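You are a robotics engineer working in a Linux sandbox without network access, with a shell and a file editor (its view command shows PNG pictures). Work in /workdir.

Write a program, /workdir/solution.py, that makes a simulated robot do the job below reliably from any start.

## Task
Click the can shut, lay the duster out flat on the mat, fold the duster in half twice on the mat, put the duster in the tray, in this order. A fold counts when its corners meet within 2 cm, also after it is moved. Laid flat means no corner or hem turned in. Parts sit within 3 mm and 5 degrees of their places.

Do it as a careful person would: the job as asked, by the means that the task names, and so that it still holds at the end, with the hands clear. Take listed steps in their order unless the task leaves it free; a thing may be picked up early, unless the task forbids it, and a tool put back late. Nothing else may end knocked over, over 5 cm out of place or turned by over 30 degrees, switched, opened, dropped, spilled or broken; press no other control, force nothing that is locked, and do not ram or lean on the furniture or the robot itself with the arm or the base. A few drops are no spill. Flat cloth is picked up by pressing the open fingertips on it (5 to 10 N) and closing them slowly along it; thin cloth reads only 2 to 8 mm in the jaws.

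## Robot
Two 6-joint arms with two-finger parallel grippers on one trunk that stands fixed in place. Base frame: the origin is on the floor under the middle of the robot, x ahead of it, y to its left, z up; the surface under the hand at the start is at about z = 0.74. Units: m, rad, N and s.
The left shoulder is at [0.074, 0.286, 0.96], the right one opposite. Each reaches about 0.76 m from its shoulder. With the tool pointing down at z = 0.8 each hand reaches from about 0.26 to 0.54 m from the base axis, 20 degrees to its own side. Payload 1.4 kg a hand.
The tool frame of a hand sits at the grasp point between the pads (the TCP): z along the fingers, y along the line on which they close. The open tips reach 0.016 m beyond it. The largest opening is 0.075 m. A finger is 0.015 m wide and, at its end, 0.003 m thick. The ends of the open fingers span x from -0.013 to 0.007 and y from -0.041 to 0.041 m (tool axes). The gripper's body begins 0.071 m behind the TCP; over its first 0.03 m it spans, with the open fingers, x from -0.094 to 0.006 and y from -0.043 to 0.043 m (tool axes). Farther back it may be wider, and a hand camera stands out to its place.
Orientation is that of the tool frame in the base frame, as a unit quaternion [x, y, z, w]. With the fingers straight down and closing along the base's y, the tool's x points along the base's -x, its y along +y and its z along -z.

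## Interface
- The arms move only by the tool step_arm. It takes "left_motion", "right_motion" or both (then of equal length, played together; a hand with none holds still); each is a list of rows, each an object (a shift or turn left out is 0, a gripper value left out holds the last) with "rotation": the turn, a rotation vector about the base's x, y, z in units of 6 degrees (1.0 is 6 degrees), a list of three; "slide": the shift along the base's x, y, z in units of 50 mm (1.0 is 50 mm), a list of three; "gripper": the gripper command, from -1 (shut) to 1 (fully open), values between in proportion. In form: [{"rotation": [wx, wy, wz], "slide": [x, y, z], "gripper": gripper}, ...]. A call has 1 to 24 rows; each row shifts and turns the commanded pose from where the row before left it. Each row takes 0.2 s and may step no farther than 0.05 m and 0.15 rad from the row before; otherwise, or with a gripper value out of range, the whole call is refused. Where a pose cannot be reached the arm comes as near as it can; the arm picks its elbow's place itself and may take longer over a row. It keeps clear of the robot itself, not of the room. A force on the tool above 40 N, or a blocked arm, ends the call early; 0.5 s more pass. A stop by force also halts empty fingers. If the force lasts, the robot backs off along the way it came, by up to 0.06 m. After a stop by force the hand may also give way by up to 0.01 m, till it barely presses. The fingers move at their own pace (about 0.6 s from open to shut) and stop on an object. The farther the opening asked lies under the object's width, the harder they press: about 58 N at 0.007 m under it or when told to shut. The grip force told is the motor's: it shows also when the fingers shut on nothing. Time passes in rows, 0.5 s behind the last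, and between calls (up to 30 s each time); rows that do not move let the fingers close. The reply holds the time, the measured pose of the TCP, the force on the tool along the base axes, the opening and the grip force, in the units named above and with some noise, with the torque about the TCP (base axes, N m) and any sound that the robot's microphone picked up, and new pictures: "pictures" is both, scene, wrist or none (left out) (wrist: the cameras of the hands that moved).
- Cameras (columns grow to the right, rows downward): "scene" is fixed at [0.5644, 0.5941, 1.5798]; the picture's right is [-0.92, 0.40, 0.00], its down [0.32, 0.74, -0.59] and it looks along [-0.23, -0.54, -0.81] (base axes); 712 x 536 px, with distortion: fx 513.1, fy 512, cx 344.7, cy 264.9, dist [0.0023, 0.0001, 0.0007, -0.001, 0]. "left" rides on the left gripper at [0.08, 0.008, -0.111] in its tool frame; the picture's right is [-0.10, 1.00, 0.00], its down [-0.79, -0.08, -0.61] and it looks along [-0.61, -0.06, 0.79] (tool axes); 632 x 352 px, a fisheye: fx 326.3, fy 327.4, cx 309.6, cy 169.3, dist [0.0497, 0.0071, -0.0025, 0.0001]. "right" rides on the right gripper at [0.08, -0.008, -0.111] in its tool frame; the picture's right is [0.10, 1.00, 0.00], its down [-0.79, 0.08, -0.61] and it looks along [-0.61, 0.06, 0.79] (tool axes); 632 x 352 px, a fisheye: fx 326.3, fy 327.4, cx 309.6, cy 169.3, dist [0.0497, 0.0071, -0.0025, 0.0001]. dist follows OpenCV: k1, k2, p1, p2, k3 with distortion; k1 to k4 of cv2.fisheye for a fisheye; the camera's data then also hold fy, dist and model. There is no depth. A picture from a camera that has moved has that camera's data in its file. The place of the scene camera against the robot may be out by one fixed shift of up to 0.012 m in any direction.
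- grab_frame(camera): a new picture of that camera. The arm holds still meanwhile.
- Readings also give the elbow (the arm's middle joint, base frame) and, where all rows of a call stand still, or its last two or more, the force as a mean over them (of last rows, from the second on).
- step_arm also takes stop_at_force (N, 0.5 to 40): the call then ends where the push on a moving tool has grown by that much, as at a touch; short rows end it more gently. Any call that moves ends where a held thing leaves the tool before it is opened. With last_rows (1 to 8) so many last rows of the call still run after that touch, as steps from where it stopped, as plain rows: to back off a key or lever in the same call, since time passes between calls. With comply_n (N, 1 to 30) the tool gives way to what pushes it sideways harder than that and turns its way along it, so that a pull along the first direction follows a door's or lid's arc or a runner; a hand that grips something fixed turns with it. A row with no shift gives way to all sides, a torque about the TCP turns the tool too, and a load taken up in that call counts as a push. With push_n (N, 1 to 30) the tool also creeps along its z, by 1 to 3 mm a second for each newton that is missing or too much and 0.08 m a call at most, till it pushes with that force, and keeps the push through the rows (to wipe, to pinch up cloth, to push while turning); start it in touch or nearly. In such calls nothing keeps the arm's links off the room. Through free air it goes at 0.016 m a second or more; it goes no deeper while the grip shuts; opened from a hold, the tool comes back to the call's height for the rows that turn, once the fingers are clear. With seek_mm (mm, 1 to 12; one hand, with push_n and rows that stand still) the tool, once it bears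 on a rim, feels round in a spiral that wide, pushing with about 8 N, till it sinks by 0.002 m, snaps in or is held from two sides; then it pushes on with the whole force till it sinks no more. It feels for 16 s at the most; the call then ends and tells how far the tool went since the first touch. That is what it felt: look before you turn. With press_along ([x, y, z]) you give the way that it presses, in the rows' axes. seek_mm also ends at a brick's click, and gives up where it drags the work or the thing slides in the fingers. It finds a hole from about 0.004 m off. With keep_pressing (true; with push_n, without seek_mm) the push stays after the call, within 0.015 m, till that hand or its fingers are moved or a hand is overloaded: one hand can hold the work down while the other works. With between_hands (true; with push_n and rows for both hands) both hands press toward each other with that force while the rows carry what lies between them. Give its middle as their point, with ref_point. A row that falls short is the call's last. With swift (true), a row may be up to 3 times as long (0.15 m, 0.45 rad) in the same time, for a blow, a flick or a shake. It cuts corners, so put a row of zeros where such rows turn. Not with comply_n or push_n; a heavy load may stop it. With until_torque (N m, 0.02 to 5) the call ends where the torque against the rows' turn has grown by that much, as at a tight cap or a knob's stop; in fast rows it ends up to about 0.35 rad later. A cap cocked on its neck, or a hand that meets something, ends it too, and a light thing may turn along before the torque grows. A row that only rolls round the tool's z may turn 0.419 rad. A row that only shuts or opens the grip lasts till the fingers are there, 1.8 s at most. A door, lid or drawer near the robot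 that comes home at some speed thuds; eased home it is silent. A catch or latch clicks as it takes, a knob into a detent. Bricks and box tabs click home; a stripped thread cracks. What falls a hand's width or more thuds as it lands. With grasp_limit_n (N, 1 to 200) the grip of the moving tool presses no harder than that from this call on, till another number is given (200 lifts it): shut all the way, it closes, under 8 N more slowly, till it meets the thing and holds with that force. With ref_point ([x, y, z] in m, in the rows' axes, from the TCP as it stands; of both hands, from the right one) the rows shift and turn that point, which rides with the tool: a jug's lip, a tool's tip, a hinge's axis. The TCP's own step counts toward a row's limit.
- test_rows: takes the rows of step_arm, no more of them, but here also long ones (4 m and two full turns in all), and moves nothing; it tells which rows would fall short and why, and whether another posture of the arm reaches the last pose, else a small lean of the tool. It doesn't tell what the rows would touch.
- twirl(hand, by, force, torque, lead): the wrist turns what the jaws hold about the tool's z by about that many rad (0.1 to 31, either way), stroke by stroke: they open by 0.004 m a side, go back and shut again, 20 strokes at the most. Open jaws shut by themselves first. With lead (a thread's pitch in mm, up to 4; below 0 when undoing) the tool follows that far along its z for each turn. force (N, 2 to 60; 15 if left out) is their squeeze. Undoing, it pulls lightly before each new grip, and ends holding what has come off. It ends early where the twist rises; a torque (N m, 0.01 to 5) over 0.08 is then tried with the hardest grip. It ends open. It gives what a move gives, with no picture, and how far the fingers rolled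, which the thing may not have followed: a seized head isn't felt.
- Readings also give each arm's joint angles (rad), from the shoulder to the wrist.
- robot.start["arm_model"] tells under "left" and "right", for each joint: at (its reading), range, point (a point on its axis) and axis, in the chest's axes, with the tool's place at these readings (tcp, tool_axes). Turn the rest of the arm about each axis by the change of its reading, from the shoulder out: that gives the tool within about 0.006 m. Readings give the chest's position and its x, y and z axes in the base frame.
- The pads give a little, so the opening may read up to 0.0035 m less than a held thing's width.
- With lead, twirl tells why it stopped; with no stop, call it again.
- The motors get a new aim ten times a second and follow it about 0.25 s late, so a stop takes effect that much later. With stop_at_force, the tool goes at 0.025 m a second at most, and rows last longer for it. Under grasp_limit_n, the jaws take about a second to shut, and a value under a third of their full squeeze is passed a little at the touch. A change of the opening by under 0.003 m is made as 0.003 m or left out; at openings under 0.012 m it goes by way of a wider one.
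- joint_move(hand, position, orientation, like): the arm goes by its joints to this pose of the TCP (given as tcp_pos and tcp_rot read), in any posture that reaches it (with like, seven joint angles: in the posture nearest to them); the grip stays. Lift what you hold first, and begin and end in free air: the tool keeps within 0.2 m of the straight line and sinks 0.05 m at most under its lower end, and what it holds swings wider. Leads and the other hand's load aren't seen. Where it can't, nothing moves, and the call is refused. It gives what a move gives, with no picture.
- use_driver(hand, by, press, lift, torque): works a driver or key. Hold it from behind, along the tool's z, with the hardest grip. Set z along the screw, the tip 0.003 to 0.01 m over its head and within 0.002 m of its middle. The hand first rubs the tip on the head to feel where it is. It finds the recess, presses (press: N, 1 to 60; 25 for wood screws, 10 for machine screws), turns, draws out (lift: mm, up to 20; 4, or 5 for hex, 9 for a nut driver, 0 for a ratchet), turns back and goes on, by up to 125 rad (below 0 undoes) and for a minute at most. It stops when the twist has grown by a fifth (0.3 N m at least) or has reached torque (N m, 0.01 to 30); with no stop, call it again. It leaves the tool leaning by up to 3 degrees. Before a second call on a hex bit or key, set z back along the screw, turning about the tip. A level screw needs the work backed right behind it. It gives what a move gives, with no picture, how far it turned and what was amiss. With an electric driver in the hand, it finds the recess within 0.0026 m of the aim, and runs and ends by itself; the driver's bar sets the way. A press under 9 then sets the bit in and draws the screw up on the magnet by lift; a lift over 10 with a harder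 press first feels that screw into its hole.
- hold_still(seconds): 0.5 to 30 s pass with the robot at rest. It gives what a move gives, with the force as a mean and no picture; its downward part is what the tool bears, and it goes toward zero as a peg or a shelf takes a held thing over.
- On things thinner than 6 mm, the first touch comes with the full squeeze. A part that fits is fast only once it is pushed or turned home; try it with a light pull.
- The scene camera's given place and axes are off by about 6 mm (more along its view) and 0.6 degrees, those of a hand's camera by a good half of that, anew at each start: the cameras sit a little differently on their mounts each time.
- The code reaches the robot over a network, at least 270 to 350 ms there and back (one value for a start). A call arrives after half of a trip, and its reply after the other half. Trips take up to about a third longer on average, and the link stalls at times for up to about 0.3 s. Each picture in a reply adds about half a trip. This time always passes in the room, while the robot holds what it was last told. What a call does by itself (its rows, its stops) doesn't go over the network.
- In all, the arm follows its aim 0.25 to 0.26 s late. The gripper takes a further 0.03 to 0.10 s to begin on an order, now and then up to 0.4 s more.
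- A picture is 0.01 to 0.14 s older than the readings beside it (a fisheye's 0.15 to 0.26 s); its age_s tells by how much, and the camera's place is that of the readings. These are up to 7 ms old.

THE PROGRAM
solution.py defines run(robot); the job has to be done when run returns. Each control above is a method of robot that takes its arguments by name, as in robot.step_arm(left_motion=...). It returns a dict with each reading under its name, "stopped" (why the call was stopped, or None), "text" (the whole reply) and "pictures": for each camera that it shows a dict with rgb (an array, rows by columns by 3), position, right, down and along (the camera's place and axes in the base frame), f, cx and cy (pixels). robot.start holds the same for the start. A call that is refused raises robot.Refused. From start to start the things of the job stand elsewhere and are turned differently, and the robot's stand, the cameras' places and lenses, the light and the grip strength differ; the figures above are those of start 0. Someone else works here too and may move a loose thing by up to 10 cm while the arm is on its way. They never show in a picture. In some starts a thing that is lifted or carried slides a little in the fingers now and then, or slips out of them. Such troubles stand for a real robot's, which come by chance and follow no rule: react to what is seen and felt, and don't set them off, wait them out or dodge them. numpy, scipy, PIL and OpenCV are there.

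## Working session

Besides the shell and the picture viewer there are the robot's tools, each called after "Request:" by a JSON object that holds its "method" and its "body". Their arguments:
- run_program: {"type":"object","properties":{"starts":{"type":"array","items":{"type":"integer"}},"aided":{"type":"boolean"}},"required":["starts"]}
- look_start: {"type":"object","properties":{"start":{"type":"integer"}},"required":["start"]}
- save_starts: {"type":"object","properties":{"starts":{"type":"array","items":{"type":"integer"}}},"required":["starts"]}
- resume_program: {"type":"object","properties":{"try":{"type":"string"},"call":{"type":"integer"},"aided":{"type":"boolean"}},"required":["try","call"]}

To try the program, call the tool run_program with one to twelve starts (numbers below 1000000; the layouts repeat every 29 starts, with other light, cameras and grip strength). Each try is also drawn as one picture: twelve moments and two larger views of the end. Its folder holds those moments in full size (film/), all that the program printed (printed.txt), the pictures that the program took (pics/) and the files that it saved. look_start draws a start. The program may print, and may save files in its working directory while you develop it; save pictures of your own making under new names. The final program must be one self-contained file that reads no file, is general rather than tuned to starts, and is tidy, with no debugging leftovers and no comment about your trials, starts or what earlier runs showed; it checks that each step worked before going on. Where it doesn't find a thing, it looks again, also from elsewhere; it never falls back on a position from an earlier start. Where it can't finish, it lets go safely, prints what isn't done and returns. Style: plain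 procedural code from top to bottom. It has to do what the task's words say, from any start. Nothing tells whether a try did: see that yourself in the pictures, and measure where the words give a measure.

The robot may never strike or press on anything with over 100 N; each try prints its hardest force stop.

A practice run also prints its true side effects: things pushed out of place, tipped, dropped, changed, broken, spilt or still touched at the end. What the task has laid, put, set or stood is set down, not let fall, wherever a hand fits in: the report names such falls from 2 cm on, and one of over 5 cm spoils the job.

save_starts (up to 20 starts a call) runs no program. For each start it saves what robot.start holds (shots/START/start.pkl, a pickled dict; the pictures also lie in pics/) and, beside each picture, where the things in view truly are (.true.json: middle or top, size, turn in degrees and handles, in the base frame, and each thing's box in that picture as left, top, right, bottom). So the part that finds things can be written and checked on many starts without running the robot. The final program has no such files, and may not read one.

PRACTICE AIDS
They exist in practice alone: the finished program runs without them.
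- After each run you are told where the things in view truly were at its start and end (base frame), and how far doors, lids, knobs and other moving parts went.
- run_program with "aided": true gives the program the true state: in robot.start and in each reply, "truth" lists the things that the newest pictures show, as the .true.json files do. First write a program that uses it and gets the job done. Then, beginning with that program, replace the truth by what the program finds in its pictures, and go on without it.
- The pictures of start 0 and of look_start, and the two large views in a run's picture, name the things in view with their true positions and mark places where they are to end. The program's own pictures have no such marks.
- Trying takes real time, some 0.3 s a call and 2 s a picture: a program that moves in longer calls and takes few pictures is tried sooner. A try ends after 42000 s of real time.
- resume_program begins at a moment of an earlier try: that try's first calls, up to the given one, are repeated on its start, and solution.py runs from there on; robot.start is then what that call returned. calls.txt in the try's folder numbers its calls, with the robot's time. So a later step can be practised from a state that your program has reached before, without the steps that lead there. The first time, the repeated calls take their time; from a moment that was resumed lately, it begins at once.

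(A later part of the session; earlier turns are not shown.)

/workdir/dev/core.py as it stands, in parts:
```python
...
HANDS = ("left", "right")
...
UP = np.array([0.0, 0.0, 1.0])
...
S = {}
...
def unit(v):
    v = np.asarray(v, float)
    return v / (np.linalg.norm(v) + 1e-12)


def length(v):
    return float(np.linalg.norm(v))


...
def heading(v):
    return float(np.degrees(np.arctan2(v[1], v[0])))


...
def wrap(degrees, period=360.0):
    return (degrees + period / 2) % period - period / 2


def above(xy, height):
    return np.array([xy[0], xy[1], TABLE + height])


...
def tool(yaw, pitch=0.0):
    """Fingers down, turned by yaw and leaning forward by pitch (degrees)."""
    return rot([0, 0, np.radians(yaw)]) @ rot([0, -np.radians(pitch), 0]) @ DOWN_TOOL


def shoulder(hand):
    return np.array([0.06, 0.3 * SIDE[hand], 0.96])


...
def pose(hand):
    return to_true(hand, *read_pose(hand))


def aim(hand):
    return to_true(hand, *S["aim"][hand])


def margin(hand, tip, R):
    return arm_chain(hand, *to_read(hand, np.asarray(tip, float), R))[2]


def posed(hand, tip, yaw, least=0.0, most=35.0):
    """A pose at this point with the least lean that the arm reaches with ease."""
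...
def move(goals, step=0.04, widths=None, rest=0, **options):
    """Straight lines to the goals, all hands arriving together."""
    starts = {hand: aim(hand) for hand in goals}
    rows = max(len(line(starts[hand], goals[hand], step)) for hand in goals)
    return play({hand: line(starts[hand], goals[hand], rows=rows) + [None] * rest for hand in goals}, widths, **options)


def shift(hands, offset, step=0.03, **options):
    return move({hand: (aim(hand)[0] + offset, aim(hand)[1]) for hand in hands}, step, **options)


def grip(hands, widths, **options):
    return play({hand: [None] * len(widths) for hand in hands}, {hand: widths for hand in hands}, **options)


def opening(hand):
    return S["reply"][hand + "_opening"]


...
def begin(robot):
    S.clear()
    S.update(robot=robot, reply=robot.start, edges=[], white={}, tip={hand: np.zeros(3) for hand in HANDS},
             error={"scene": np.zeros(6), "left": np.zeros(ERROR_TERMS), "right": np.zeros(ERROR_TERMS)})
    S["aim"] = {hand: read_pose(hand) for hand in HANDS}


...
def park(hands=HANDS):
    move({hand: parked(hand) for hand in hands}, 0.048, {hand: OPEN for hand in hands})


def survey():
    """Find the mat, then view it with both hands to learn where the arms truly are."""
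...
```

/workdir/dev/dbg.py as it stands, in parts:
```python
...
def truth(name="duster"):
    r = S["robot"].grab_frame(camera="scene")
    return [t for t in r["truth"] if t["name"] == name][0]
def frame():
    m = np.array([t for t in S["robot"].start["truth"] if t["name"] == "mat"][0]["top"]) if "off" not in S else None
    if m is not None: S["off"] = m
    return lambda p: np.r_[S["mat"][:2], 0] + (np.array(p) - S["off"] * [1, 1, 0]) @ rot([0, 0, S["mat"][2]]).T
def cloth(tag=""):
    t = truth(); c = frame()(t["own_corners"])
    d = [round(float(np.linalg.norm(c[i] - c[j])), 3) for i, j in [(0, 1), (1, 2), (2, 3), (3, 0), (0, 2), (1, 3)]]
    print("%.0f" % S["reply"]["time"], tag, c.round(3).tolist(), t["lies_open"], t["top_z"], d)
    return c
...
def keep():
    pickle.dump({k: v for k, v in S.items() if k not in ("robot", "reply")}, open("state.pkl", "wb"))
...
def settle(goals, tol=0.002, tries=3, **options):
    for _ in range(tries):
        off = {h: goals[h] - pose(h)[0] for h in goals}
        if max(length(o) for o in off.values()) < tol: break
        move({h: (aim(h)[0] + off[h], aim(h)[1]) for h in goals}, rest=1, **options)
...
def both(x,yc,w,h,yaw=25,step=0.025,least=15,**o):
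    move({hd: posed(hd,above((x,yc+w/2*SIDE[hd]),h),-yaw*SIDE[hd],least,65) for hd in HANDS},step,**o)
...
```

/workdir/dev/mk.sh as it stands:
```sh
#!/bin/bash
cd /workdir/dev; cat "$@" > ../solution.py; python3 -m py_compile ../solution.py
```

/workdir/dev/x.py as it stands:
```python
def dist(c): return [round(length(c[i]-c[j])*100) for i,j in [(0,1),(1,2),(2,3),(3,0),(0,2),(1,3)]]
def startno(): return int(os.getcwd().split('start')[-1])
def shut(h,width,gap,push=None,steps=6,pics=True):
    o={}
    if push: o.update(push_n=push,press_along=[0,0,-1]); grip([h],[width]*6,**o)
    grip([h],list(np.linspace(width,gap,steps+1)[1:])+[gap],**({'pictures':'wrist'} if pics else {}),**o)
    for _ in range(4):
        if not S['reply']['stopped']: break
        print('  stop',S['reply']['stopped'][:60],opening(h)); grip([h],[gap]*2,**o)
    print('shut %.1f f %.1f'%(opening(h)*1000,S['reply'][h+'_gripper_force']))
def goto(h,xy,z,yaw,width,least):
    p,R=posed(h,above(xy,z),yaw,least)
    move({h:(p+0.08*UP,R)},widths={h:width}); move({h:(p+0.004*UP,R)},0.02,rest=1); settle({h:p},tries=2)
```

Request:
{"method": "run_program", "body": {"starts": [8,9,10,11,12,13,14,15], "aided": true}}

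```text
start 8: the program ran to its end; ended at 104 s after 53 calls; force stops 0; side effects: none; picture: runs/017_start8/film.png
truly, at the start (base frame, m): wax can middle [0.249, -0.092, 0.759], turned 94.0 degrees; wax can lid middle [0.342, -0.175, 0.746], turned -155.0 degrees; duster middle [0.476, -0.07, 0.758], its own corners [[0.427, -0.064, 0.741], [0.396, -0.138, 0.756], [0.512, -0.035, 0.741], [0.474, 0.038, 0.743]], 24% lying open; mat top [0.41, 0.155, 0.74], turned -90.0 degrees; tray top [0.421, 0.405, 0.744], turned -70.0 degrees; crayon middle [0.321, -0.311, 0.748], turned -20.0 degrees; tray middle [0.421, 0.405, 0.755], turned -70.0 degrees
truly, at the end (base frame, m): wax can middle [0.249, -0.092, 0.759], turned 94.0 degrees; wax can lid middle [0.342, -0.175, 0.746], turned -155.0 degrees; duster middle [0.44, 0.222, 0.752], its own corners [[0.334, 0.26, 0.776], [0.315, 0.084, 0.741], [0.386, 0.212, 0.742], [0.603, 0.346, 0.754]], 40% lying open; mat top [0.41, 0.155, 0.74], turned -90.0 degrees; tray top [0.421, 0.405, 0.744], turned -70.0 degrees; crayon middle [0.321, -0.311, 0.748], turned -20.0 degrees; tray middle [0.421, 0.405, 0.755], turned -70.0 degrees; blue shorts middle [0.425, -0.575, 0.766], its own corners (two of the hem, then the upper outer ends) [[0.453, -0.498, 0.741], [0.461, -0.675, 0.741], [0.42, -0.564, 0.761], [0.45, -0.555, 0.768]], the middle of its top edge [0.465, -0.504, 0.765], 21% lying open
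25 0 8
k 4 b -5 z 0.756
L 0.38 [27, 26, 15, 15, 3, 39] open 1.1
shut 0.9 f 37.2
L 0.40 [20, 16, 27, 28, 9, 40] open 0.9

start 9: the program ran to its end; ended at 108 s after 54 calls; force stops 0; side effects: none; picture: runs/017_start9/film.png
truly, at the start (base frame, m): wax can middle [0.284, -0.077, 0.759], turned -150.0 degrees; wax can lid middle [0.306, -0.19, 0.746], turned 112.0 degrees; duster middle [0.526, -0.128, 0.76], its own corners [[0.459, -0.054, 0.741], [0.436, -0.139, 0.758], [0.61, -0.126, 0.741], [0.548, -0.051, 0.741]], 24% lying open; mat top [0.41, 0.155, 0.74], turned -90.0 degrees; tray top [0.449, 0.41, 0.744], turned -73.0 degrees; crayon middle [0.321, -0.311, 0.748], turned -20.0 degrees; tray middle [0.449, 0.41, 0.755], turned -73.0 degrees
truly, at the end (base frame, m): wax can middle [0.284, -0.077, 0.759], turned -150.0 degrees; wax can lid middle [0.306, -0.19, 0.746], turned 112.0 degrees; duster middle [0.441, 0.225, 0.751], its own corners [[0.365, 0.194, 0.749], [0.306, 0.116, 0.742], [0.391, 0.215, 0.741], [0.591, 0.333, 0.75]], 42% lying open; mat top [0.41, 0.155, 0.74], turned -90.0 degrees; tray top [0.451, 0.42, 0.744], turned -70.0 degrees; crayon middle [0.321, -0.311, 0.748], turned -20.0 degrees; tray middle [0.451, 0.42, 0.755], turned -70.0 degrees; blue shorts middle [0.425, -0.575, 0.766], its own corners (two of the hem, then the upper outer ends) [[0.453, -0.498, 0.741], [0.461, -0.675, 0.741], [0.42, -0.564, 0.761], [0.45, -0.555, 0.768]], the middle of its top edge [0.465, -0.504, 0.765], 21% lying open
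25 0 12
k 5 b 2 z 0.758
L 0.37 [26, 24, 14, 17, 6, 38] open 1.5
shut 2.3 f 38.1
L 0.37 [13, 16, 23, 25, 5, 36] open 2.2

start 10: the program ran to its end; ended at 114 s after 57 calls; force stops 0; side effects: none; picture: runs/017_start10/film.png
truly, at the start (base frame, m): wax can middle [0.336, -0.135, 0.759], turned 102.0 degrees; wax can lid middle [0.3, -0.307, 0.746], turned -125.0 degrees; duster middle [0.487, -0.166, 0.758], its own corners [[0.424, -0.162, 0.741], [0.414, -0.243, 0.75], [0.514, -0.113, 0.742], [0.447, -0.08, 0.741]], 25% lying open; mat top [0.41, 0.055, 0.74], turned -90.0 degrees; tray top [0.367, 0.28, 0.744], turned -93.0 degrees; crayon middle [0.322, -0.411, 0.748], turned -20.0 degrees; tray middle [0.367, 0.28, 0.755], turned -93.0 degrees
truly, at the end (base frame, m): wax can middle [0.336, -0.135, 0.759], turned 102.0 degrees; wax can lid middle [0.3, -0.307, 0.746], turned -125.0 degrees; duster middle [0.425, 0.11, 0.754], its own corners [[0.458, 0.14, 0.744], [0.294, 0.04, 0.769], [0.355, 0.082, 0.75], [0.569, 0.236, 0.759]], 42% lying open; mat top [0.41, 0.055, 0.74], turned -90.0 degrees; tray top [0.367, 0.28, 0.744], turned -93.0 degrees; crayon middle [0.322, -0.411, 0.748], turned -20.0 degrees; tray middle [0.367, 0.28, 0.755], turned -93.0 degrees; blue shorts middle [0.425, -0.675, 0.766], its own corners (two of the hem, then the upper outer ends) [[0.453, -0.598, 0.741], [0.461, -0.775, 0.741], [0.421, -0.664, 0.761], [0.45, -0.654, 0.768]], the middle of its top edge [0.466, -0.603, 0.765], 21% lying open
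25 4 16
k 5 b 4 z 0.750
L 0.36 [25, 23, 13, 11, 3, 36] open 1.9
shut 2.2 f 21.2
L 0.38 [18, 13, 26, 24, 8, 38] open 1.9

start 11: the program ran to its end; ended at 116 s after 55 calls; force stops 0; side effects: none; picture: runs/017_start11/film.png
truly, at the start (base frame, m): wax can middle [0.387, -0.15, 0.759], turned 86.0 degrees; wax can lid middle [0.495, -0.271, 0.746], turned -38.0 degrees; duster middle [0.513, -0.088, 0.757], its own corners [[0.421, -0.098, 0.741], [0.456, -0.155, 0.756], [0.541, -0.003, 0.741], [0.478, -0.008, 0.741]], 22% lying open; mat top [0.46, 0.105, 0.74], turned -90.0 degrees; tray top [0.502, 0.306, 0.744], turned -107.0 degrees; crayon middle [0.371, -0.361, 0.748], turned -20.0 degrees; blue shorts middle [0.475, -0.625, 0.766], its own corners (two of the hem, then the upper outer ends) [[0.503, -0.548, 0.741], [0.511, -0.725, 0.741], [0.47, -0.614, 0.761], [0.5, -0.605, 0.768]], the middle of its top edge [0.515, -0.554, 0.765], 21% lying open; tray middle [0.502, 0.306, 0.755], turned -107.0 degrees
truly, at the end (base frame, m): wax can middle [0.387, -0.15, 0.759], turned 86.0 degrees; wax can lid middle [0.495, -0.271, 0.746], turned -38.0 degrees; duster middle [0.478, 0.15, 0.76], its own corners [[0.441, 0.161, 0.741], [0.337, 0.056, 0.766], [0.474, 0.15, 0.748], [0.619, 0.265, 0.76]], 45% lying open; mat top [0.46, 0.105, 0.74], turned -90.0 degrees; tray top [0.502, 0.306, 0.744], turned -107.0 degrees; crayon middle [0.371, -0.361, 0.748], turned -20.0 degrees; tray middle [0.502, 0.306, 0.755], turned -107.0 degrees; blue shorts middle [0.475, -0.625, 0.766], its own corners (two of the hem, then the upper outer ends) [[0.503, -0.548, 0.741], [0.511, -0.725, 0.741], [0.47, -0.614, 0.761], [0.5, -0.605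, 0.768]], the middle of its top edge [0.515, -0.554, 0.765], 21% lying open
25 4 10
k 4 b -4 z 0.756
L 0.37 [25, 25, 15, 14, 3, 37] open 1.5
shut 1.9 f 57.4
L 0.35 [14, 13, 24, 25, 6, 35] open 1.9

start 12: the program ran to its end; ended at 99 s after 51 calls; force stops 0; side effects: none; picture: runs/017_start12/film.png
truly, at the start (base frame, m): wax can middle [0.394, -0.357, 0.759], turned -124.0 degrees; wax can lid middle [0.324, -0.249, 0.746], turned -170.0 degrees; duster middle [0.512, -0.221, 0.758], its own corners [[0.452, -0.207, 0.741], [0.44, -0.294, 0.755], [0.557, -0.185, 0.743], [0.491, -0.111, 0.744]], 25% lying open; mat top [0.46, 0.005, 0.74], turned -90.0 degrees; tray top [0.453, 0.266, 0.744], turned -116.0 degrees; crayon middle [0.371, -0.461, 0.748], turned -20.0 degrees; tray middle [0.453, 0.266, 0.755], turned -116.0 degrees
truly, at the end (base frame, m): wax can middle [0.394, -0.357, 0.759], turned -124.0 degrees; wax can lid middle [0.324, -0.249, 0.746], turned -170.0 degrees; duster middle [0.484, 0.075, 0.753], its own corners [[0.42, 0.094, 0.742], [0.336, -0.043, 0.759], [0.484, 0.108, 0.741], [0.639, 0.199, 0.741]], 55% lying open; mat top [0.46, 0.005, 0.74], turned -90.0 degrees; tray top [0.453, 0.266, 0.744], turned -116.0 degrees; crayon middle [0.371, -0.461, 0.748], turned -20.0 degrees; tray middle [0.453, 0.266, 0.755], turned -116.0 degrees
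10 0 8
k 4 b -4 z 0.755
L 0.37 [27, 23, 14, 11, 4, 37] open 1.3
shut 0.7 f 39.7
L 0.39 [18, 19, 27, 27, 1, 40] open 0.7

start 13: the program ran to its end; ended at 110 s after 58 calls; force stops 0; side effects: none; picture: runs/017_start13/film.png
truly, at the start (base frame, m): wax can middle [0.354, -0.148, 0.759], turned -106.0 degrees; wax can lid middle [0.325, -0.293, 0.746], turned -52.0 degrees; duster middle [0.471, -0.238, 0.759], its own corners [[0.422, -0.215, 0.741], [0.381, -0.291, 0.749], [0.518, -0.222, 0.741], [0.518, -0.137, 0.743]], 24% lying open; mat top [0.41, 0.055, 0.74], turned -90.0 degrees; tray top [0.463, 0.308, 0.744], turned -73.0 degrees; crayon middle [0.321, -0.411, 0.748], turned -20.0 degrees; tray middle [0.463, 0.308, 0.755], turned -73.0 degrees
truly, at the end (base frame, m): wax can middle [0.354, -0.148, 0.759], turned -106.0 degrees; wax can lid middle [0.336, -0.294, 0.746], turned -48.0 degrees; duster middle [0.421, 0.104, 0.749], its own corners [[0.459, -0.003, 0.745], [0.282, 0.052, 0.741], [0.334, 0.083, 0.752], [0.569, 0.217, 0.761]], 39% lying open; mat top [0.41, 0.055, 0.74], turned -90.0 degrees; tray top [0.464, 0.32, 0.744], turned -70.0 degrees; crayon middle [0.321, -0.411, 0.748], turned -20.0 degrees; tray middle [0.464, 0.32, 0.755], turned -70.0 degrees; blue shorts middle [0.425, -0.675, 0.766], its own corners (two of the hem, then the upper outer ends) [[0.453, -0.598, 0.741], [0.461, -0.775, 0.741], [0.42, -0.664, 0.761], [0.45, -0.655, 0.768]], the middle of its top edge [0.465, -0.604, 0.765], 21% lying open
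10 0 12
k 6 b 5 z 0.749
L 0.36 [25, 23, 13, 12, 5, 36] open 1.4
shut 2.2 f 46.3
L 0.34 [19, 16, 22, 17, 5, 34] open 2.2

start 14: the program ran to its end; ended at 74 s after 43 calls; force stops 0; side effects: none; picture: runs/017_start14/film.png
truly, at the start (base frame, m): wax can middle [0.288, -0.114, 0.759], turned -30.0 degrees; wax can lid middle [0.381, -0.11, 0.746], turned -24.0 degrees; duster middle [0.557, -0.148, 0.761], its own corners [[0.466, -0.124, 0.741], [0.483, -0.217, 0.752], [0.633, -0.094, 0.741], [0.585, -0.048, 0.758]], 22% lying open; mat top [0.46, 0.105, 0.74], turned -90.0 degrees; tray top [0.396, 0.301, 0.744], turned -91.0 degrees; crayon middle [0.371, -0.361, 0.748], turned -20.0 degrees; tray middle [0.396, 0.301, 0.755], turned -91.0 degrees
truly, at the end (base frame, m): wax can middle [0.288, -0.114, 0.759], turned -30.0 degrees; wax can lid middle [0.381, -0.11, 0.746], turned -24.0 degrees; duster middle [0.556, -0.147, 0.759], its own corners [[0.472, -0.115, 0.741], [0.468, -0.182, 0.748], [0.633, -0.094, 0.741], [0.586, -0.048, 0.757]], 23% lying open; mat top [0.46, 0.105, 0.74], turned -90.0 degrees; tray top [0.396, 0.301, 0.744], turned -91.0 degrees; tray middle [0.396, 0.301, 0.755], turned -91.0 degrees
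10 4 16
k 7 b 17 z 0.752
L 0.45 [7, 19, 7, 13, 16, 18] open 0.0

start 15: the program ran to its end; ended at 109 s after 54 calls; force stops 0; side effects: none; picture: runs/017_start15/film.png
truly, at the start (base frame, m): wax can middle [0.212, -0.103, 0.759], turned 34.0 degrees; wax can lid middle [0.344, -0.216, 0.746], turned -109.0 degrees; duster middle [0.517, -0.18, 0.759], its own corners [[0.463, -0.181, 0.741], [0.438, -0.257, 0.751], [0.563, -0.149, 0.741], [0.533, -0.083, 0.746]], 25% lying open; mat top [0.41, 0.105, 0.74], turned -90.0 degrees; tray top [0.363, 0.381, 0.744], turned -71.0 degrees; crayon middle [0.321, -0.361, 0.748], turned -20.0 degrees; tray middle [0.363, 0.381, 0.755], turned -71.0 degrees
truly, at the end (base frame, m): wax can middle [0.212, -0.103, 0.759], turned 34.0 degrees; wax can lid middle [0.344, -0.216, 0.746], turned -109.0 degrees; duster middle [0.408, 0.172, 0.755], its own corners [[0.368, 0.186, 0.741], [0.244, 0.112, 0.771], [0.418, 0.242, 0.741], [0.571, 0.27, 0.741]], 38% lying open; mat top [0.41, 0.105, 0.74], turned -90.0 degrees; tray top [0.363, 0.381, 0.744], turned -71.0 degrees; crayon middle [0.321, -0.361, 0.748], turned -20.0 degrees; tray middle [0.363, 0.381, 0.755], turned -71.0 degrees; blue shorts middle [0.425, -0.625, 0.766], its own corners (two of the hem, then the upper outer ends) [[0.453, -0.548, 0.741], [0.461, -0.725, 0.741], [0.42, -0.614, 0.761], [0.45, -0.605, 0.768]], the middle of its top edge [0.465, -0.554, 0.765], 21% lying open
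10 4 20
k 4 b -4 z 0.751
L 0.34 [25, 23, 14, 13, 3, 36] open 1.8
shut 2.2 f 28.9
L 0.35 [13, 20, 25, 26, 7, 36] open 2.2
```

```bash
cd /workdir/runs; python3 - <<'E'
import cv2,numpy as np,glob
rows=[]
for s in range(8,16):
    fs=[f for f in sorted(glob.glob(f'017_start{s}/pics/*.png')) if 'scene' not in f and int(f.split('/')[-1][:3])>8][:4]
    ims=[cv2.imread(f)[0:250,160:510] for f in fs]
    while len(ims)<4: ims.append(ims[0]*0)
    rows.append(cv2.resize(np.hstack(ims),None,fx=.71,fy=.71,interpolation=cv2.INTER_AREA))
cv2.imwrite('/workdir/tmp/a.png',np.hstack([np.vstack(rows[:4]),np.vstack(rows[4:])]))
E
```

```text
(no output)
```

View /workdir/tmp/a.png

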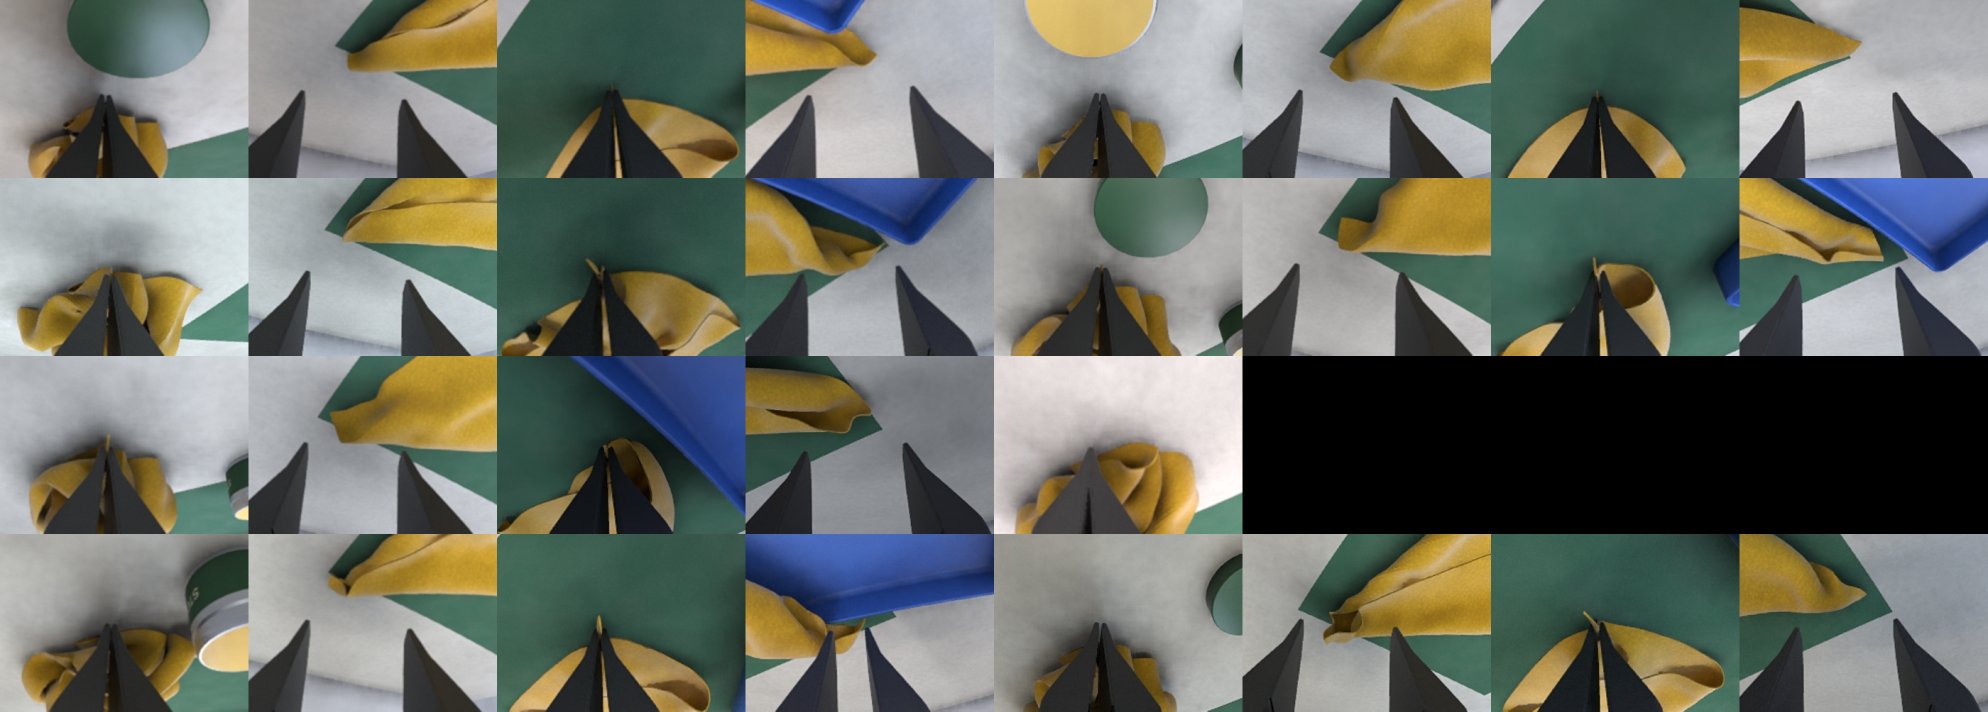

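```bash
cd /workdir/runs; python3 - <<'E'
import cv2,numpy as np,glob
ims=[]
for s,k,x,y in [(15,1,290,90),(11,1,300,60),(13,1,300,70),(12,1,300,80),(9,3,310,80),(13,3,290,70),(15,3,290,80),(8,3,300,60)]:
    fs=[f for f in sorted(glob.glob(f'017_start{s}/pics/*.png')) if 'scene' not in f and int(f.split('/')[-1][:3])>8][:4]
    y=max(y,55)
    ims.append(cv2.resize(cv2.imread(fs[k])[y-55:y+55,x-60:x+80],None,fx=3.5,fy=3.5,interpolation=cv2.INTER_CUBIC))
cv2.imwrite('/workdir/tmp/a.png',np.vstack([np.hstack(ims[:4]),np.hstack(ims[4:])]))
E
```

```text
(no output)
```

View /workdir/tmp/a.png

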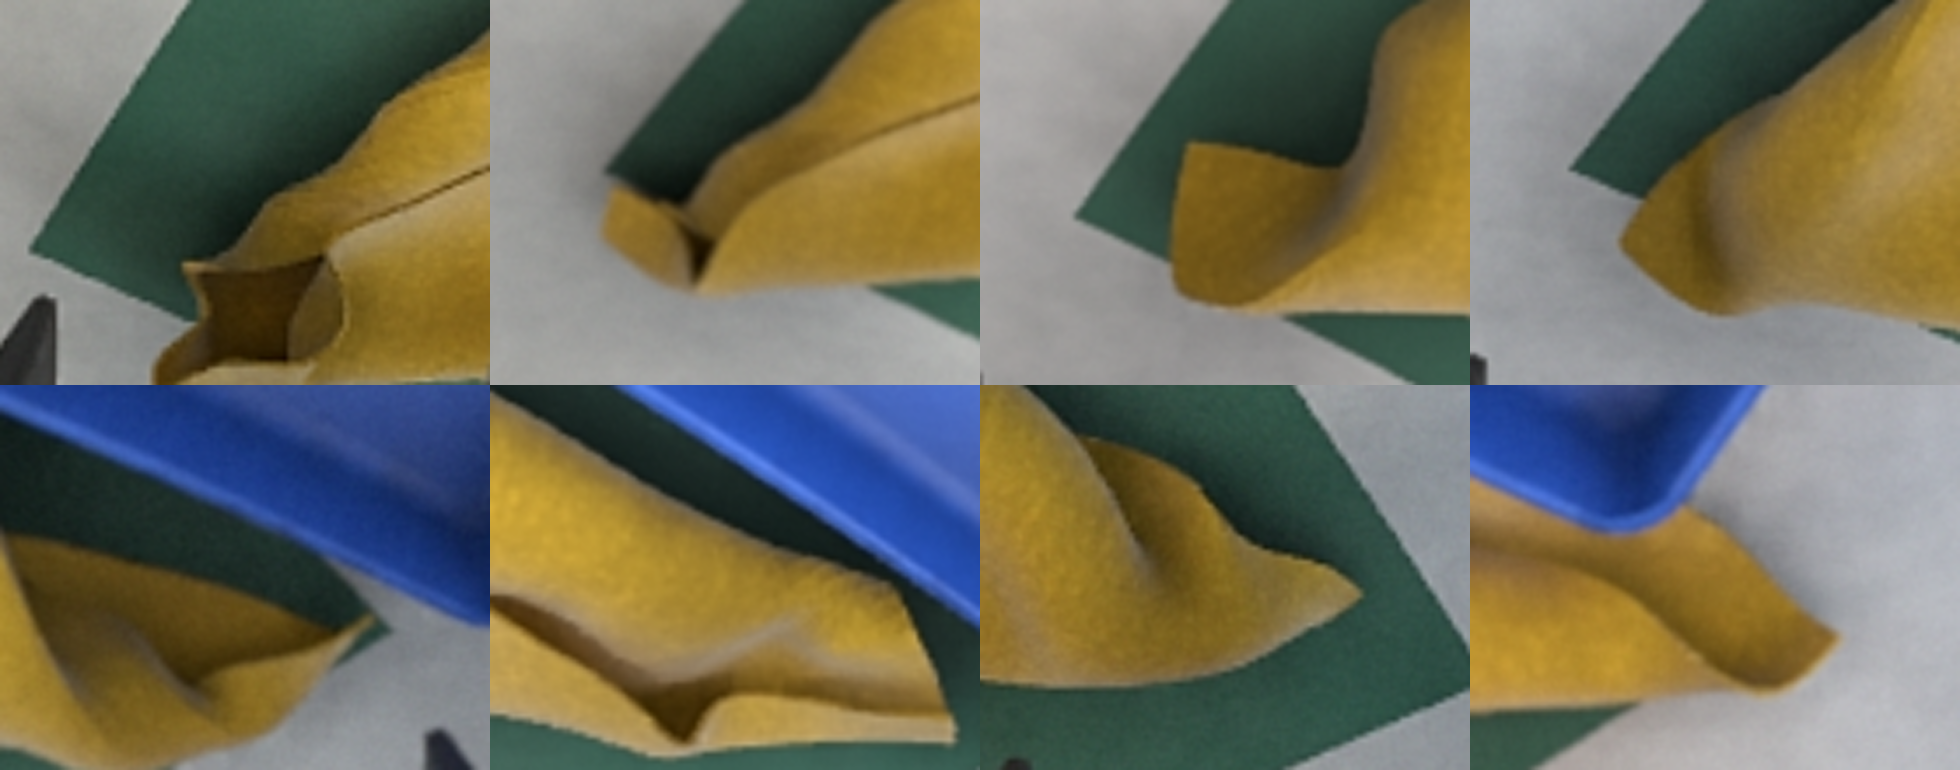

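```bash
cd /workdir/dev; cat >> x.py <<'E'
def close(hs,width,steps=3,**o):
    grip(hs,list(np.linspace(width,0,steps+1)[1:]),**o)
    for _ in range(3):
        if not S['reply']['stopped']: break
        grip(hs,[0],**o)
    return all(opening(h)>0.0003 for h in hs)
def stance(h,xy,head,z=0.0,most=30):
    """yaw along head or against it, least lean"""
    best=None
    az=heading(np.array(xy)-shoulder(h)[:2])
    for flip in (0,180):
        for off in (0,10,-10,20,-20,30,-30,45,-45):
            for pitch in range(-15,most+1,5):
                yaw=wrap(head+flip+off); R=tool(yaw,pitch)
                m=min(margin(h,above(xy,z),R),margin(h,above(xy,z+0.06),R))
                cost=abs(off)/20+abs(pitch-5)/30+max(0,0.2-m)*40+abs(wrap(yaw-az))/90
                if best is None or cost<best[0]: best=cost,R,yaw,pitch,off,m
    return best
def corners(): return frame()(truth()['own_corners'])
def report(tag):
    t=truth(); c=frame()(t['own_corners']); print(tag,'open %.2f top %.3f'%(t['lies_open'],t['top_z']),dist(c)); return c,frame()(t['centre']),t['lies_open']
E
cat > e14.py <<'E'
def take(h,c,d,bite=0.008):
    for k in range(3):
        xy=c[:2]+(bite+0.005*k)*d
        _,R,yaw,pitch,off,m=stance(h,xy,heading(d))
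        p=above(xy,0.008)
        move({h:(p+0.06*UP,R)},widths={h:0.04}); move({h:(p+0.004*UP,R)},0.02,rest=1); settle({h:p},tries=2)
        grip([h],[0.04]*5,push_n=4,press_along=[0,0,-1])
        ok=close([h],0.04,4,push_n=4,press_along=[0,0,-1]); z=pose(h)[0][2]
        shift([h],0.025*UP,0.02,rest=1,pictures='wrist')
        print(' ',h,'yaw %.0f p%d off%d m%.2f z%.3f o%.1f'%(yaw,pitch,off,m,z,opening(h)*1000))
        if opening(h)>0.0003: return True
def first(mx,my):
    h='right'; c,cen,_=report('start'); d=unit((cen-c[1])[:2])
    goto(h,c[1,:2]-0.014*d,0.004,heading(d),0.04,20)
    for k in range(8):
        if close([h],0.04): break
        grip([h],[0.04]); p=above(c[1,:2]+(-0.009+0.005*k)*d,0.004); move({h:(aim(h)[0]+p-pose(h)[0],aim(h)[1])},rest=1)
    yaw=45
    shift([h], 0.15*UP, 0.03)
    move({h: posed(h,[mx-0.05,my,1.12],yaw,30,70)},0.03)
    a=np.array([mx-0.12,my+0.08]); b=np.array([mx-0.02,my-0.27])
    move({h: posed(h,above(a,0.44),yaw,30,70)},0.03,rest=2); report('hang')
    move({h: posed(h,above(a,0.38),yaw,30,70)},0.03)
    move({h: posed(h,above(b,0.06),yaw,15,35)},0.025)
    grip([h],[0.02,0.05,0.06]); shift([h],[0,0,0.06]); park()
def run(robot):
    begin(robot); survey(); frame(); keep()
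    park(['left']); mx,my=S['mat'][:2]
    first(mx,my)
    for n in range(3):
        c,cen,o=report('laid')
        if o>0.95: break
        def score(i):
            a,b=c[i],c[(i+1)%4]
            if a[1]<b[1]: a,b=b,a
            return length(a-b)-0.03*(stance('left',a[:2],heading(cen-a))[0]+stance('right',b[:2],heading(cen-b))[0])
        i=max(range(4),key=score); a,b=c[i],c[(i+1)%4]; print(' pair',i)
        if a[1]<b[1]: a,b=b,a
        if not (take('left',a,unit((cen-a)[:2])) and take('right',b,unit((cen-b)[:2]))):
            grip(HANDS,[0.05]*2); shift(HANDS,0.08*UP); park(); continue
        shift(HANDS,0.1*UP)
        both(mx,my-0.02,0.2,0.3,35)
        both(mx+0.08,my-0.02,0.255,0.34,35,rest=2,pictures='wrist'); report(' hang')
        both(mx+0.18,my-0.02,0.255,0.29,35)
        both(mx+0.0,my-0.02,0.255,0.13,35,least=10)
        both(mx-0.16,my-0.02,0.255,0.015,40,least=5)
        grip(HANDS,[0.02,0.04,0.04]); shift(HANDS,[-0.02,0,0.08]); park()
    cloth('end')
E
./mk.sh core.py dbg.py x.py e14.py
```

```text
(no output)
```

Request:
{"method": "run_program", "body": {"starts": [1,3,4,6,7,12], "aided": true}}

```text
start 1: the program ran to its end; ended at 232 s after 119 calls; force stops 0; side effects: none; picture: runs/018_start1/film.png
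truly, at the start (base frame, m): wax can middle [0.304, -0.135, 0.759], turned 50.0 degrees; wax can lid middle [0.271, -0.26, 0.746], turned -110.0 degrees; duster middle [0.491, -0.223, 0.758], its own corners [[0.411, -0.182, 0.741], [0.413, -0.289, 0.749], [0.54, -0.182, 0.742], [0.506, -0.112, 0.741]], 25% lying open; mat top [0.41, 0.055, 0.74], turned -90.0 degrees; tray top [0.461, 0.342, 0.744], turned -100.0 degrees; crayon middle [0.321, -0.411, 0.748], turned -20.0 degrees; tray middle [0.461, 0.342, 0.755], turned -100.0 degrees
truly, at the end (base frame, m): wax can middle [0.304, -0.135, 0.759], turned 50.0 degrees; wax can lid middle [0.318, -0.233, 0.746], turned -111.0 degrees; duster middle [0.481, 0.103, 0.754], its own corners [[0.51, 0.184, 0.746], [0.52, 0.02, 0.758], [0.507, 0.217, 0.743], [0.357, 0.022, 0.75]], 25% lying open; mat top [0.41, 0.055, 0.74], turned -90.0 degrees; tray top [0.382, 0.231, 0.744], turned -33.0 degrees; crayon middle [0.321, -0.411, 0.748], turned -20.0 degrees; tray middle [0.382, 0.231, 0.755], turned -33.0 degrees; blue shorts middle [0.425, -0.675, 0.766], its own corners (two of the hem, then the upper outer ends) [[0.453, -0.598, 0.741], [0.461, -0.775, 0.741], [0.42, -0.664, 0.761], [0.45, -0.655, 0.768]], the middle of its top edge [0.465, -0.604, 0.765], 21% lying open
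start open 0.25 top 0.819 [11, 17, 8, 12, 13, 20]
hang open 0.15 top 1.200 [27, 23, 15, 12, 3, 38]
laid open 0.54 top 0.793 [20, 17, 21, 19, 3, 38]
 pair 2
  left yaw -72 p5 off0 m0.84 z0.740 o2.6
  right yaw 130 p5 off0 m0.68 z0.815 o0.0
  right yaw 130 p5 off0 m0.69 z0.823 o20.0
 hang open 0.17 top 1.074 [16, 15, 27, 27, 7, 34]
laid open 0.35 top 0.777 [18, 20, 26, 25, 4, 24]
 pair 2
  left yaw 39 p5 off0 m0.46 z0.742 o3.9
  right yaw 172 p5 off0 m0.21 z0.831 o0.0
  right yaw 172 p5 off0 m0.21 z0.786 o0.0
  right yaw 172 p5 off0 m0.20 z0.743 o0.0
laid open 0.28 top 0.785 [16, 19, 25, 23, 3, 19]
 pair 2
  left yaw 60 p5 off0 m0.46 z0.742 o4.6
  right yaw 12 p5 off0 m0.44 z0.740 o0.0
  right yaw 12 p5 off0 m0.41 z0.740 o0.0
  right yaw 12 p5 off0 m0.38 z0.740 o0.0
232 end [[0.515, 0.18, 0.746], [0.523, 0.016, 0.758], [0.512, 0.213, 0.743], [0.36, 0.019, 0.75]] 0.25 0.786 [0.165, 0.198, 0.246, 0.223, 0.033, 0.163]

start 3: the program ran to its end; ended at 220 s after 102 calls; force stops 6, the hardest at 45 N; side effects: none; picture: runs/018_start3/film.png
truly, at the start (base frame, m): wax can middle [0.362, -0.187, 0.759], turned 17.0 degrees; wax can lid middle [0.356, -0.28, 0.746], turned -136.0 degrees; duster middle [0.559, -0.236, 0.758], its own corners [[0.5, -0.213, 0.741], [0.478, -0.297, 0.766], [0.6, -0.203, 0.744], [0.575, -0.129, 0.743]], 25% lying open; mat top [0.46, 0.005, 0.74], turned -90.0 degrees; tray top [0.404, 0.27, 0.744], turned -84.0 degrees; crayon middle [0.371, -0.461, 0.748], turned -20.0 degrees; tray middle [0.404, 0.27, 0.755], turned -84.0 degrees
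truly, at the end (base frame, m): wax can middle [0.362, -0.187, 0.759], turned 17.0 degrees; wax can lid middle [0.356, -0.28, 0.746], turned -136.0 degrees; duster middle [0.42, 0.005, 0.744], its own corners [[0.271, 0.124, 0.745], [0.274, -0.13, 0.747], [0.567, -0.14, 0.742], [0.495, 0.12, 0.751]], 85% lying open; mat top [0.46, 0.005, 0.74], turned -90.0 degrees; tray top [0.391, 0.252, 0.744], turned -83.0 degrees; crayon middle [0.371, -0.461, 0.748], turned -20.0 degrees; tray middle [0.391, 0.252, 0.755], turned -83.0 degrees
start open 0.25 top 0.807 [9, 16, 8, 11, 10, 20]
hang open 0.13 top 1.201 [26, 22, 15, 14, 4, 36]
laid open 0.43 top 0.799 [24, 13, 22, 15, 11, 35]
 pair 0
  left yaw -11 p5 off0 m0.39 z0.739 o2.4
  right yaw 96 p5 off0 m0.56 z0.739 o1.9
 hang open 0.16 top 1.078 [26, 28, 25, 22, 34, 37]
laid open 0.86 top 0.762 [28, 29, 27, 22, 41, 33]
 pair 0
  left yaw -45 p5 off0 m0.78 z0.766 o0.0
  left yaw -45 p5 off0 m0.81 z0.766 o0.0
  left yaw -45 p5 off0 m0.83 z0.769 o0.0
laid open 0.85 top 0.762 [26, 29, 27, 22, 40, 33]
 pair 0
  left yaw -41 p5 off0 m0.82 z0.767 o0.0
  left yaw -41 p5 off0 m0.84 z0.764 o0.0
  left yaw -41 p5 off0 m0.86 z0.769 o0.0
220 end [[0.269, 0.124, 0.745], [0.272, -0.13, 0.747], [0.565, -0.14, 0.742], [0.493, 0.12, 0.751]] 0.85 0.765 [0.254, 0.293, 0.27, 0.224, 0.397, 0.334]

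start 4: the program ran to its end; ended at 244 s after 108 calls; force stops 0; side effects: none; picture: runs/018_start4/film.png
truly, at the start (base frame, m): wax can middle [0.335, -0.138, 0.759], turned -87.0 degrees; wax can lid middle [0.342, -0.252, 0.746], turned -8.0 degrees; duster middle [0.542, -0.19, 0.76], its own corners [[0.501, -0.168, 0.741], [0.453, -0.24, 0.752], [0.593, -0.145, 0.752], [0.567, -0.084, 0.741]], 21% lying open; mat top [0.46, 0.105, 0.74], turned -90.0 degrees; tray top [0.498, 0.383, 0.744], turned -80.0 degrees; crayon middle [0.371, -0.361, 0.748], turned -20.0 degrees; blue shorts middle [0.475, -0.625, 0.766], its own corners (two of the hem, then the upper outer ends) [[0.503, -0.548, 0.741], [0.511, -0.725, 0.741], [0.47, -0.614, 0.761], [0.5, -0.605, 0.768]], the middle of its top edge [0.515, -0.554, 0.765], 21% lying open; tray middle [0.498, 0.383, 0.755], turned -80.0 degrees
truly, at the end (base frame, m): wax can middle [0.335, -0.138, 0.759], turned -87.0 degrees; wax can lid middle [0.342, -0.252, 0.746], turned -8.0 degrees; duster middle [0.422, 0.06, 0.743], its own corners [[0.537, 0.015, 0.742], [0.275, -0.072, 0.746], [0.293, 0.209, 0.748], [0.577, 0.188, 0.741]], 84% lying open; mat top [0.46, 0.105, 0.74], turned -90.0 degrees; tray top [0.498, 0.383, 0.744], turned -80.0 degrees; crayon middle [0.371, -0.361, 0.748], turned -20.0 degrees; tray middle [0.498, 0.383, 0.755], turned -80.0 degrees; blue shorts middle [0.475, -0.625, 0.766], its own corners (two of the hem, then the upper outer ends) [[0.503, -0.548, 0.741], [0.511, -0.725, 0.741], [0.47, -0.614, 0.761], [0.5, -0.605, 0.768]], the middle of its top edge [0.515, -0.554, 0.765], 21% lying open
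start open 0.21 top 0.805 [9, 17, 7, 11, 10, 19]
hang open 0.16 top 1.192 [27, 25, 14, 13, 3, 38]
laid open 0.46 top 0.785 [21, 18, 16, 13, 4, 31]
 pair 0
  left yaw -15 p5 off0 m0.81 z0.751 o1.9
  right yaw 94 p5 off0 m0.62 z0.741 o1.5
 hang open 0.15 top 1.080 [27, 28, 10, 10, 18, 30]
laid open 0.66 top 0.767 [28, 29, 18, 8, 25, 29]
 pair 1
  left yaw -30 p20 off0 m0.22 z0.750 o1.9
  right yaw 51 p5 off0 m0.75 z0.744 o0.0
  right yaw 51 p5 off0 m0.74 z0.744 o2.1
 hang open 0.12 top 1.086 [23, 25, 29, 19, 31, 35]
laid open 0.74 top 0.768 [22, 28, 25, 14, 31, 30]
 pair 1
  left yaw -52 p5 off0 m0.61 z0.751 o2.7
  right yaw 51 p5 off0 m0.80 z0.744 o2.5
 hang open 0.14 top 1.113 [27, 26, 22, 24, 34, 35]
243 end [[0.534, 0.013, 0.742], [0.272, -0.076, 0.746], [0.288, 0.205, 0.748], [0.573, 0.186, 0.741]] 0.84 0.764 [0.276, 0.282, 0.285, 0.178, 0.312, 0.399]

start 6: the program ran to its end; ended at 235 s after 103 calls; force stops 0; side effects: none; picture: runs/018_start6/film.png
truly, at the start (base frame, m): wax can middle [0.288, -0.099, 0.759], turned 99.0 degrees; wax can lid middle [0.339, -0.221, 0.746], turned 3.0 degrees; duster middle [0.506, -0.135, 0.758], its own corners [[0.462, -0.106, 0.741], [0.407, -0.159, 0.755], [0.55, -0.11, 0.746], [0.535, -0.039, 0.743]], 23% lying open; mat top [0.41, 0.155, 0.74], turned -90.0 degrees; tray top [0.474, 0.404, 0.744], turned -83.0 degrees; crayon middle [0.321, -0.311, 0.748], turned -20.0 degrees; tray middle [0.474, 0.404, 0.755], turned -83.0 degrees
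truly, at the end (base frame, m): wax can middle [0.288, -0.099, 0.759], turned 99.0 degrees; wax can lid middle [0.339, -0.221, 0.746], turned 3.0 degrees; duster middle [0.377, 0.124, 0.747], its own corners [[0.244, 0.251, 0.753], [0.278, -0.001, 0.753], [0.447, 0.124, 0.752], [0.532, 0.237, 0.746]], 65% lying open; mat top [0.41, 0.155, 0.74], turned -90.0 degrees; tray top [0.474, 0.404, 0.744], turned -83.0 degrees; crayon middle [0.321, -0.311, 0.748], turned -20.0 degrees; blue shorts middle [0.425, -0.575, 0.766], its own corners (two of the hem, then the upper outer ends) [[0.453, -0.498, 0.741], [0.461, -0.675, 0.741], [0.42, -0.564, 0.761], [0.45, -0.555, 0.768]], the middle of its top edge [0.465, -0.504, 0.765], 21% lying open; tray middle [0.474, 0.404, 0.755], turned -83.0 degrees
start open 0.23 top 0.808 [8, 15, 7, 10, 9, 18]
hang open 0.16 top 1.216 [26, 24, 14, 13, 2, 38]
laid open 0.50 top 0.777 [20, 21, 19, 20, 2, 39]
 pair 1
  left yaw -7 p5 off0 m0.90 z0.751 o3.3
  right yaw 108 p5 off0 m0.75 z0.739 o0.0
  right yaw 108 p5 off0 m0.75 z0.739 o1.8
 hang open 0.19 top 1.123 [26, 22, 14, 8, 15, 29]
laid open 0.31 top 0.781 [24, 21, 13, 2, 13, 23]
 pair 0
  left yaw 1 p5 off0 m0.91 z0.743 o1.8
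  right yaw 69 p5 off0 m0.72 z0.738 o1.8
 hang open 0.23 top 1.085 [25, 19, 13, 2, 12, 26]
laid open 0.29 top 0.779 [27, 17, 16, 2, 14, 28]
 pair 0
  left yaw -71 p5 off0 m0.34 z0.748 o1.8
  right yaw 85 p5 off0 m0.75 z0.739 o2.7
 hang open 0.13 top 1.107 [24, 20, 14, 28, 24, 33]
234 end [[0.235, 0.248, 0.753], [0.27, -0.004, 0.753], [0.439, 0.121, 0.752], [0.524, 0.234, 0.746]] 0.65 0.766 [0.254, 0.21, 0.142, 0.288, 0.239, 0.348]

start 7: the program ran to its end; ended at 240 s after 124 calls; force stops 2, the hardest at 94 N; side effects: none; picture: runs/018_start7/film.png
truly, at the start (base frame, m): wax can middle [0.273, -0.023, 0.759], turned -54.0 degrees; wax can lid middle [0.28, -0.162, 0.746], turned -143.0 degrees; duster middle [0.476, 0.008, 0.759], its own corners [[0.417, 0.015, 0.741], [0.408, -0.077, 0.75], [0.525, 0.047, 0.741], [0.432, 0.1, 0.742]], 26% lying open; mat top [0.36, 0.205, 0.74], turned -90.0 degrees; tray top [0.446, 0.475, 0.744], turned -106.0 degrees; crayon middle [0.271, -0.261, 0.748], turned -20.0 degrees; tray middle [0.446, 0.475, 0.755], turned -106.0 degrees
truly, at the end (base frame, m): wax can lid middle [0.28, -0.162, 0.746], turned -143.0 degrees; duster middle [0.316, 0.149, 0.75], its own corners [[0.131, 0.18, 0.752], [0.341, 0.009, 0.741], [0.388, 0.095, 0.741], [0.377, 0.329, 0.745]], 70% lying open; mat top [0.36, 0.205, 0.74], turned -90.0 degrees; tray top [0.446, 0.475, 0.744], turned -106.0 degrees; crayon middle [0.271, -0.261, 0.748], turned -20.0 degrees; tray middle [0.446, 0.475, 0.755], turned -106.0 degrees; blue shorts middle [0.375, -0.525, 0.766], its own corners (two of the hem, then the upper outer ends) [[0.403, -0.448, 0.741], [0.411, -0.625, 0.741], [0.37, -0.514, 0.761],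 [0.4, -0.505, 0.768]], the middle of its top edge [0.415, -0.454, 0.765], 21% lying open
start open 0.26 top 0.799 [9, 17, 11, 9, 11, 18]
hang open 0.16 top 1.196 [27, 25, 15, 13, 4, 39]
laid open 0.39 top 0.776 [27, 25, 10, 10, 3, 31]
 pair 0
  left yaw -32 p5 off0 m0.74 z0.745 o2.1
  right yaw 103 p5 off0 m0.67 z0.738 o1.8
 hang open 0.15 top 1.112 [23, 21, 28, 21, 33, 32]
laid open 0.82 top 0.770 [27, 21, 30, 27, 39, 35]
 pair 0
  left yaw -37 p0 off0 m0.22 z0.744 o2.6
  right yaw 66 p5 off0 m0.65 z0.759 o0.0
  right yaw 66 p5 off0 m0.64 z0.759 o0.0
  right yaw 66 p5 off0 m0.61 z0.775 o0.0
laid open 0.74 top 0.771 [27, 18, 29, 27, 39, 32]
 pair 0
  left yaw -37 p-5 off0 m0.24 z0.860 o0.0
  left yaw -37 p-5 off0 m0.25 z0.862 o9.9
  right yaw 71 p5 off0 m0.52 z0.776 o0.0
  right yaw 71 p5 off0 m0.48 z0.776 o0.0
  right yaw 71 p5 off0 m0.44 z0.740 o1.6
 hang open 0.70 top 0.783 [27, 10, 23, 29, 27, 32]
240 end [[0.138, 0.184, 0.752], [0.349, 0.014, 0.741], [0.395, 0.1, 0.741], [0.383, 0.334, 0.745]] 0.7 0.783 [0.271, 0.098, 0.234, 0.288, 0.271, 0.322]

start 12: the program ran to its end; ended at 267 s after 137 calls; force stops 0; side effects: none; picture: runs/018_start12/film.png
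truly, at the start (base frame, m): wax can middle [0.394, -0.357, 0.759], turned -124.0 degrees; wax can lid middle [0.324, -0.249, 0.746], turned -170.0 degrees; duster middle [0.512, -0.221, 0.758], its own corners [[0.452, -0.207, 0.741], [0.44, -0.294, 0.755], [0.557, -0.185, 0.743], [0.491, -0.111, 0.744]], 25% lying open; mat top [0.46, 0.005, 0.74], turned -90.0 degrees; tray top [0.453, 0.266, 0.744], turned -116.0 degrees; crayon middle [0.371, -0.461, 0.748], turned -20.0 degrees; tray middle [0.453, 0.266, 0.755], turned -116.0 degrees
truly, at the end (base frame, m): wax can middle [0.394, -0.357, 0.759], turned -124.0 degrees; wax can lid middle [0.324, -0.249, 0.746], turned -170.0 degrees; duster middle [0.332, -0.103, 0.748], its own corners [[0.415, -0.083, 0.741], [0.372, -0.227, 0.741], [0.478, -0.148, 0.741], [0.301, 0.084, 0.741]], 47% lying open; mat top [0.46, 0.005, 0.74], turned -90.0 degrees; tray top [0.453, 0.266, 0.744], turned -116.0 degrees; crayon middle [0.371, -0.461, 0.748], turned -20.0 degrees; tray middle [0.453, 0.266, 0.755], turned -116.0 degrees
start open 0.25 top 0.802 [9, 16, 10, 10, 11, 19]
hang open 0.16 top 1.183 [27, 25, 15, 12, 3, 38]
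laid open 0.43 top 0.788 [22, 17, 21, 14, 6, 37]
 pair 0
  left yaw -66 p10 off0 m0.23 z0.740 o0.0
  left yaw -66 p10 off0 m0.20 z0.740 o0.4
  right yaw -78 p5 off0 m0.64 z0.734 o0.0
  right yaw -78 p5 off0 m0.62 z0.734 o0.0
  right yaw -78 p5 off0 m0.61 z0.736 o0.0
laid open 0.46 top 0.779 [20, 14, 20, 14, 6, 34]
 pair 2
  left yaw -81 p5 off0 m0.67 z0.737 o0.0
  left yaw -81 p5 off0 m0.66 z0.738 o0.0
  left yaw -81 p5 off0 m0.66 z0.738 o2.2
  right yaw 76 p5 off0 m0.71 z0.801 o0.0
  right yaw 76 p5 off0 m0.70 z0.811 o0.0
  right yaw 76 p5 off0 m0.69 z0.812 o0.0
laid open 0.47 top 0.779 [20, 14, 22, 16, 6, 36]
 pair 2
  left yaw -82 p5 off0 m0.69 z0.736 o1.4
  right yaw 75 p5 off0 m0.71 z0.739 o2.3
 hang open 0.23 top 1.080 [10, 15, 24, 25, 5, 32]
267 end [[0.422, -0.088, 0.741], [0.378, -0.232, 0.741], [0.484, -0.154, 0.741], [0.308, 0.079, 0.741]] 0.47 0.772 [0.15, 0.132, 0.292, 0.202, 0.091, 0.319]
```

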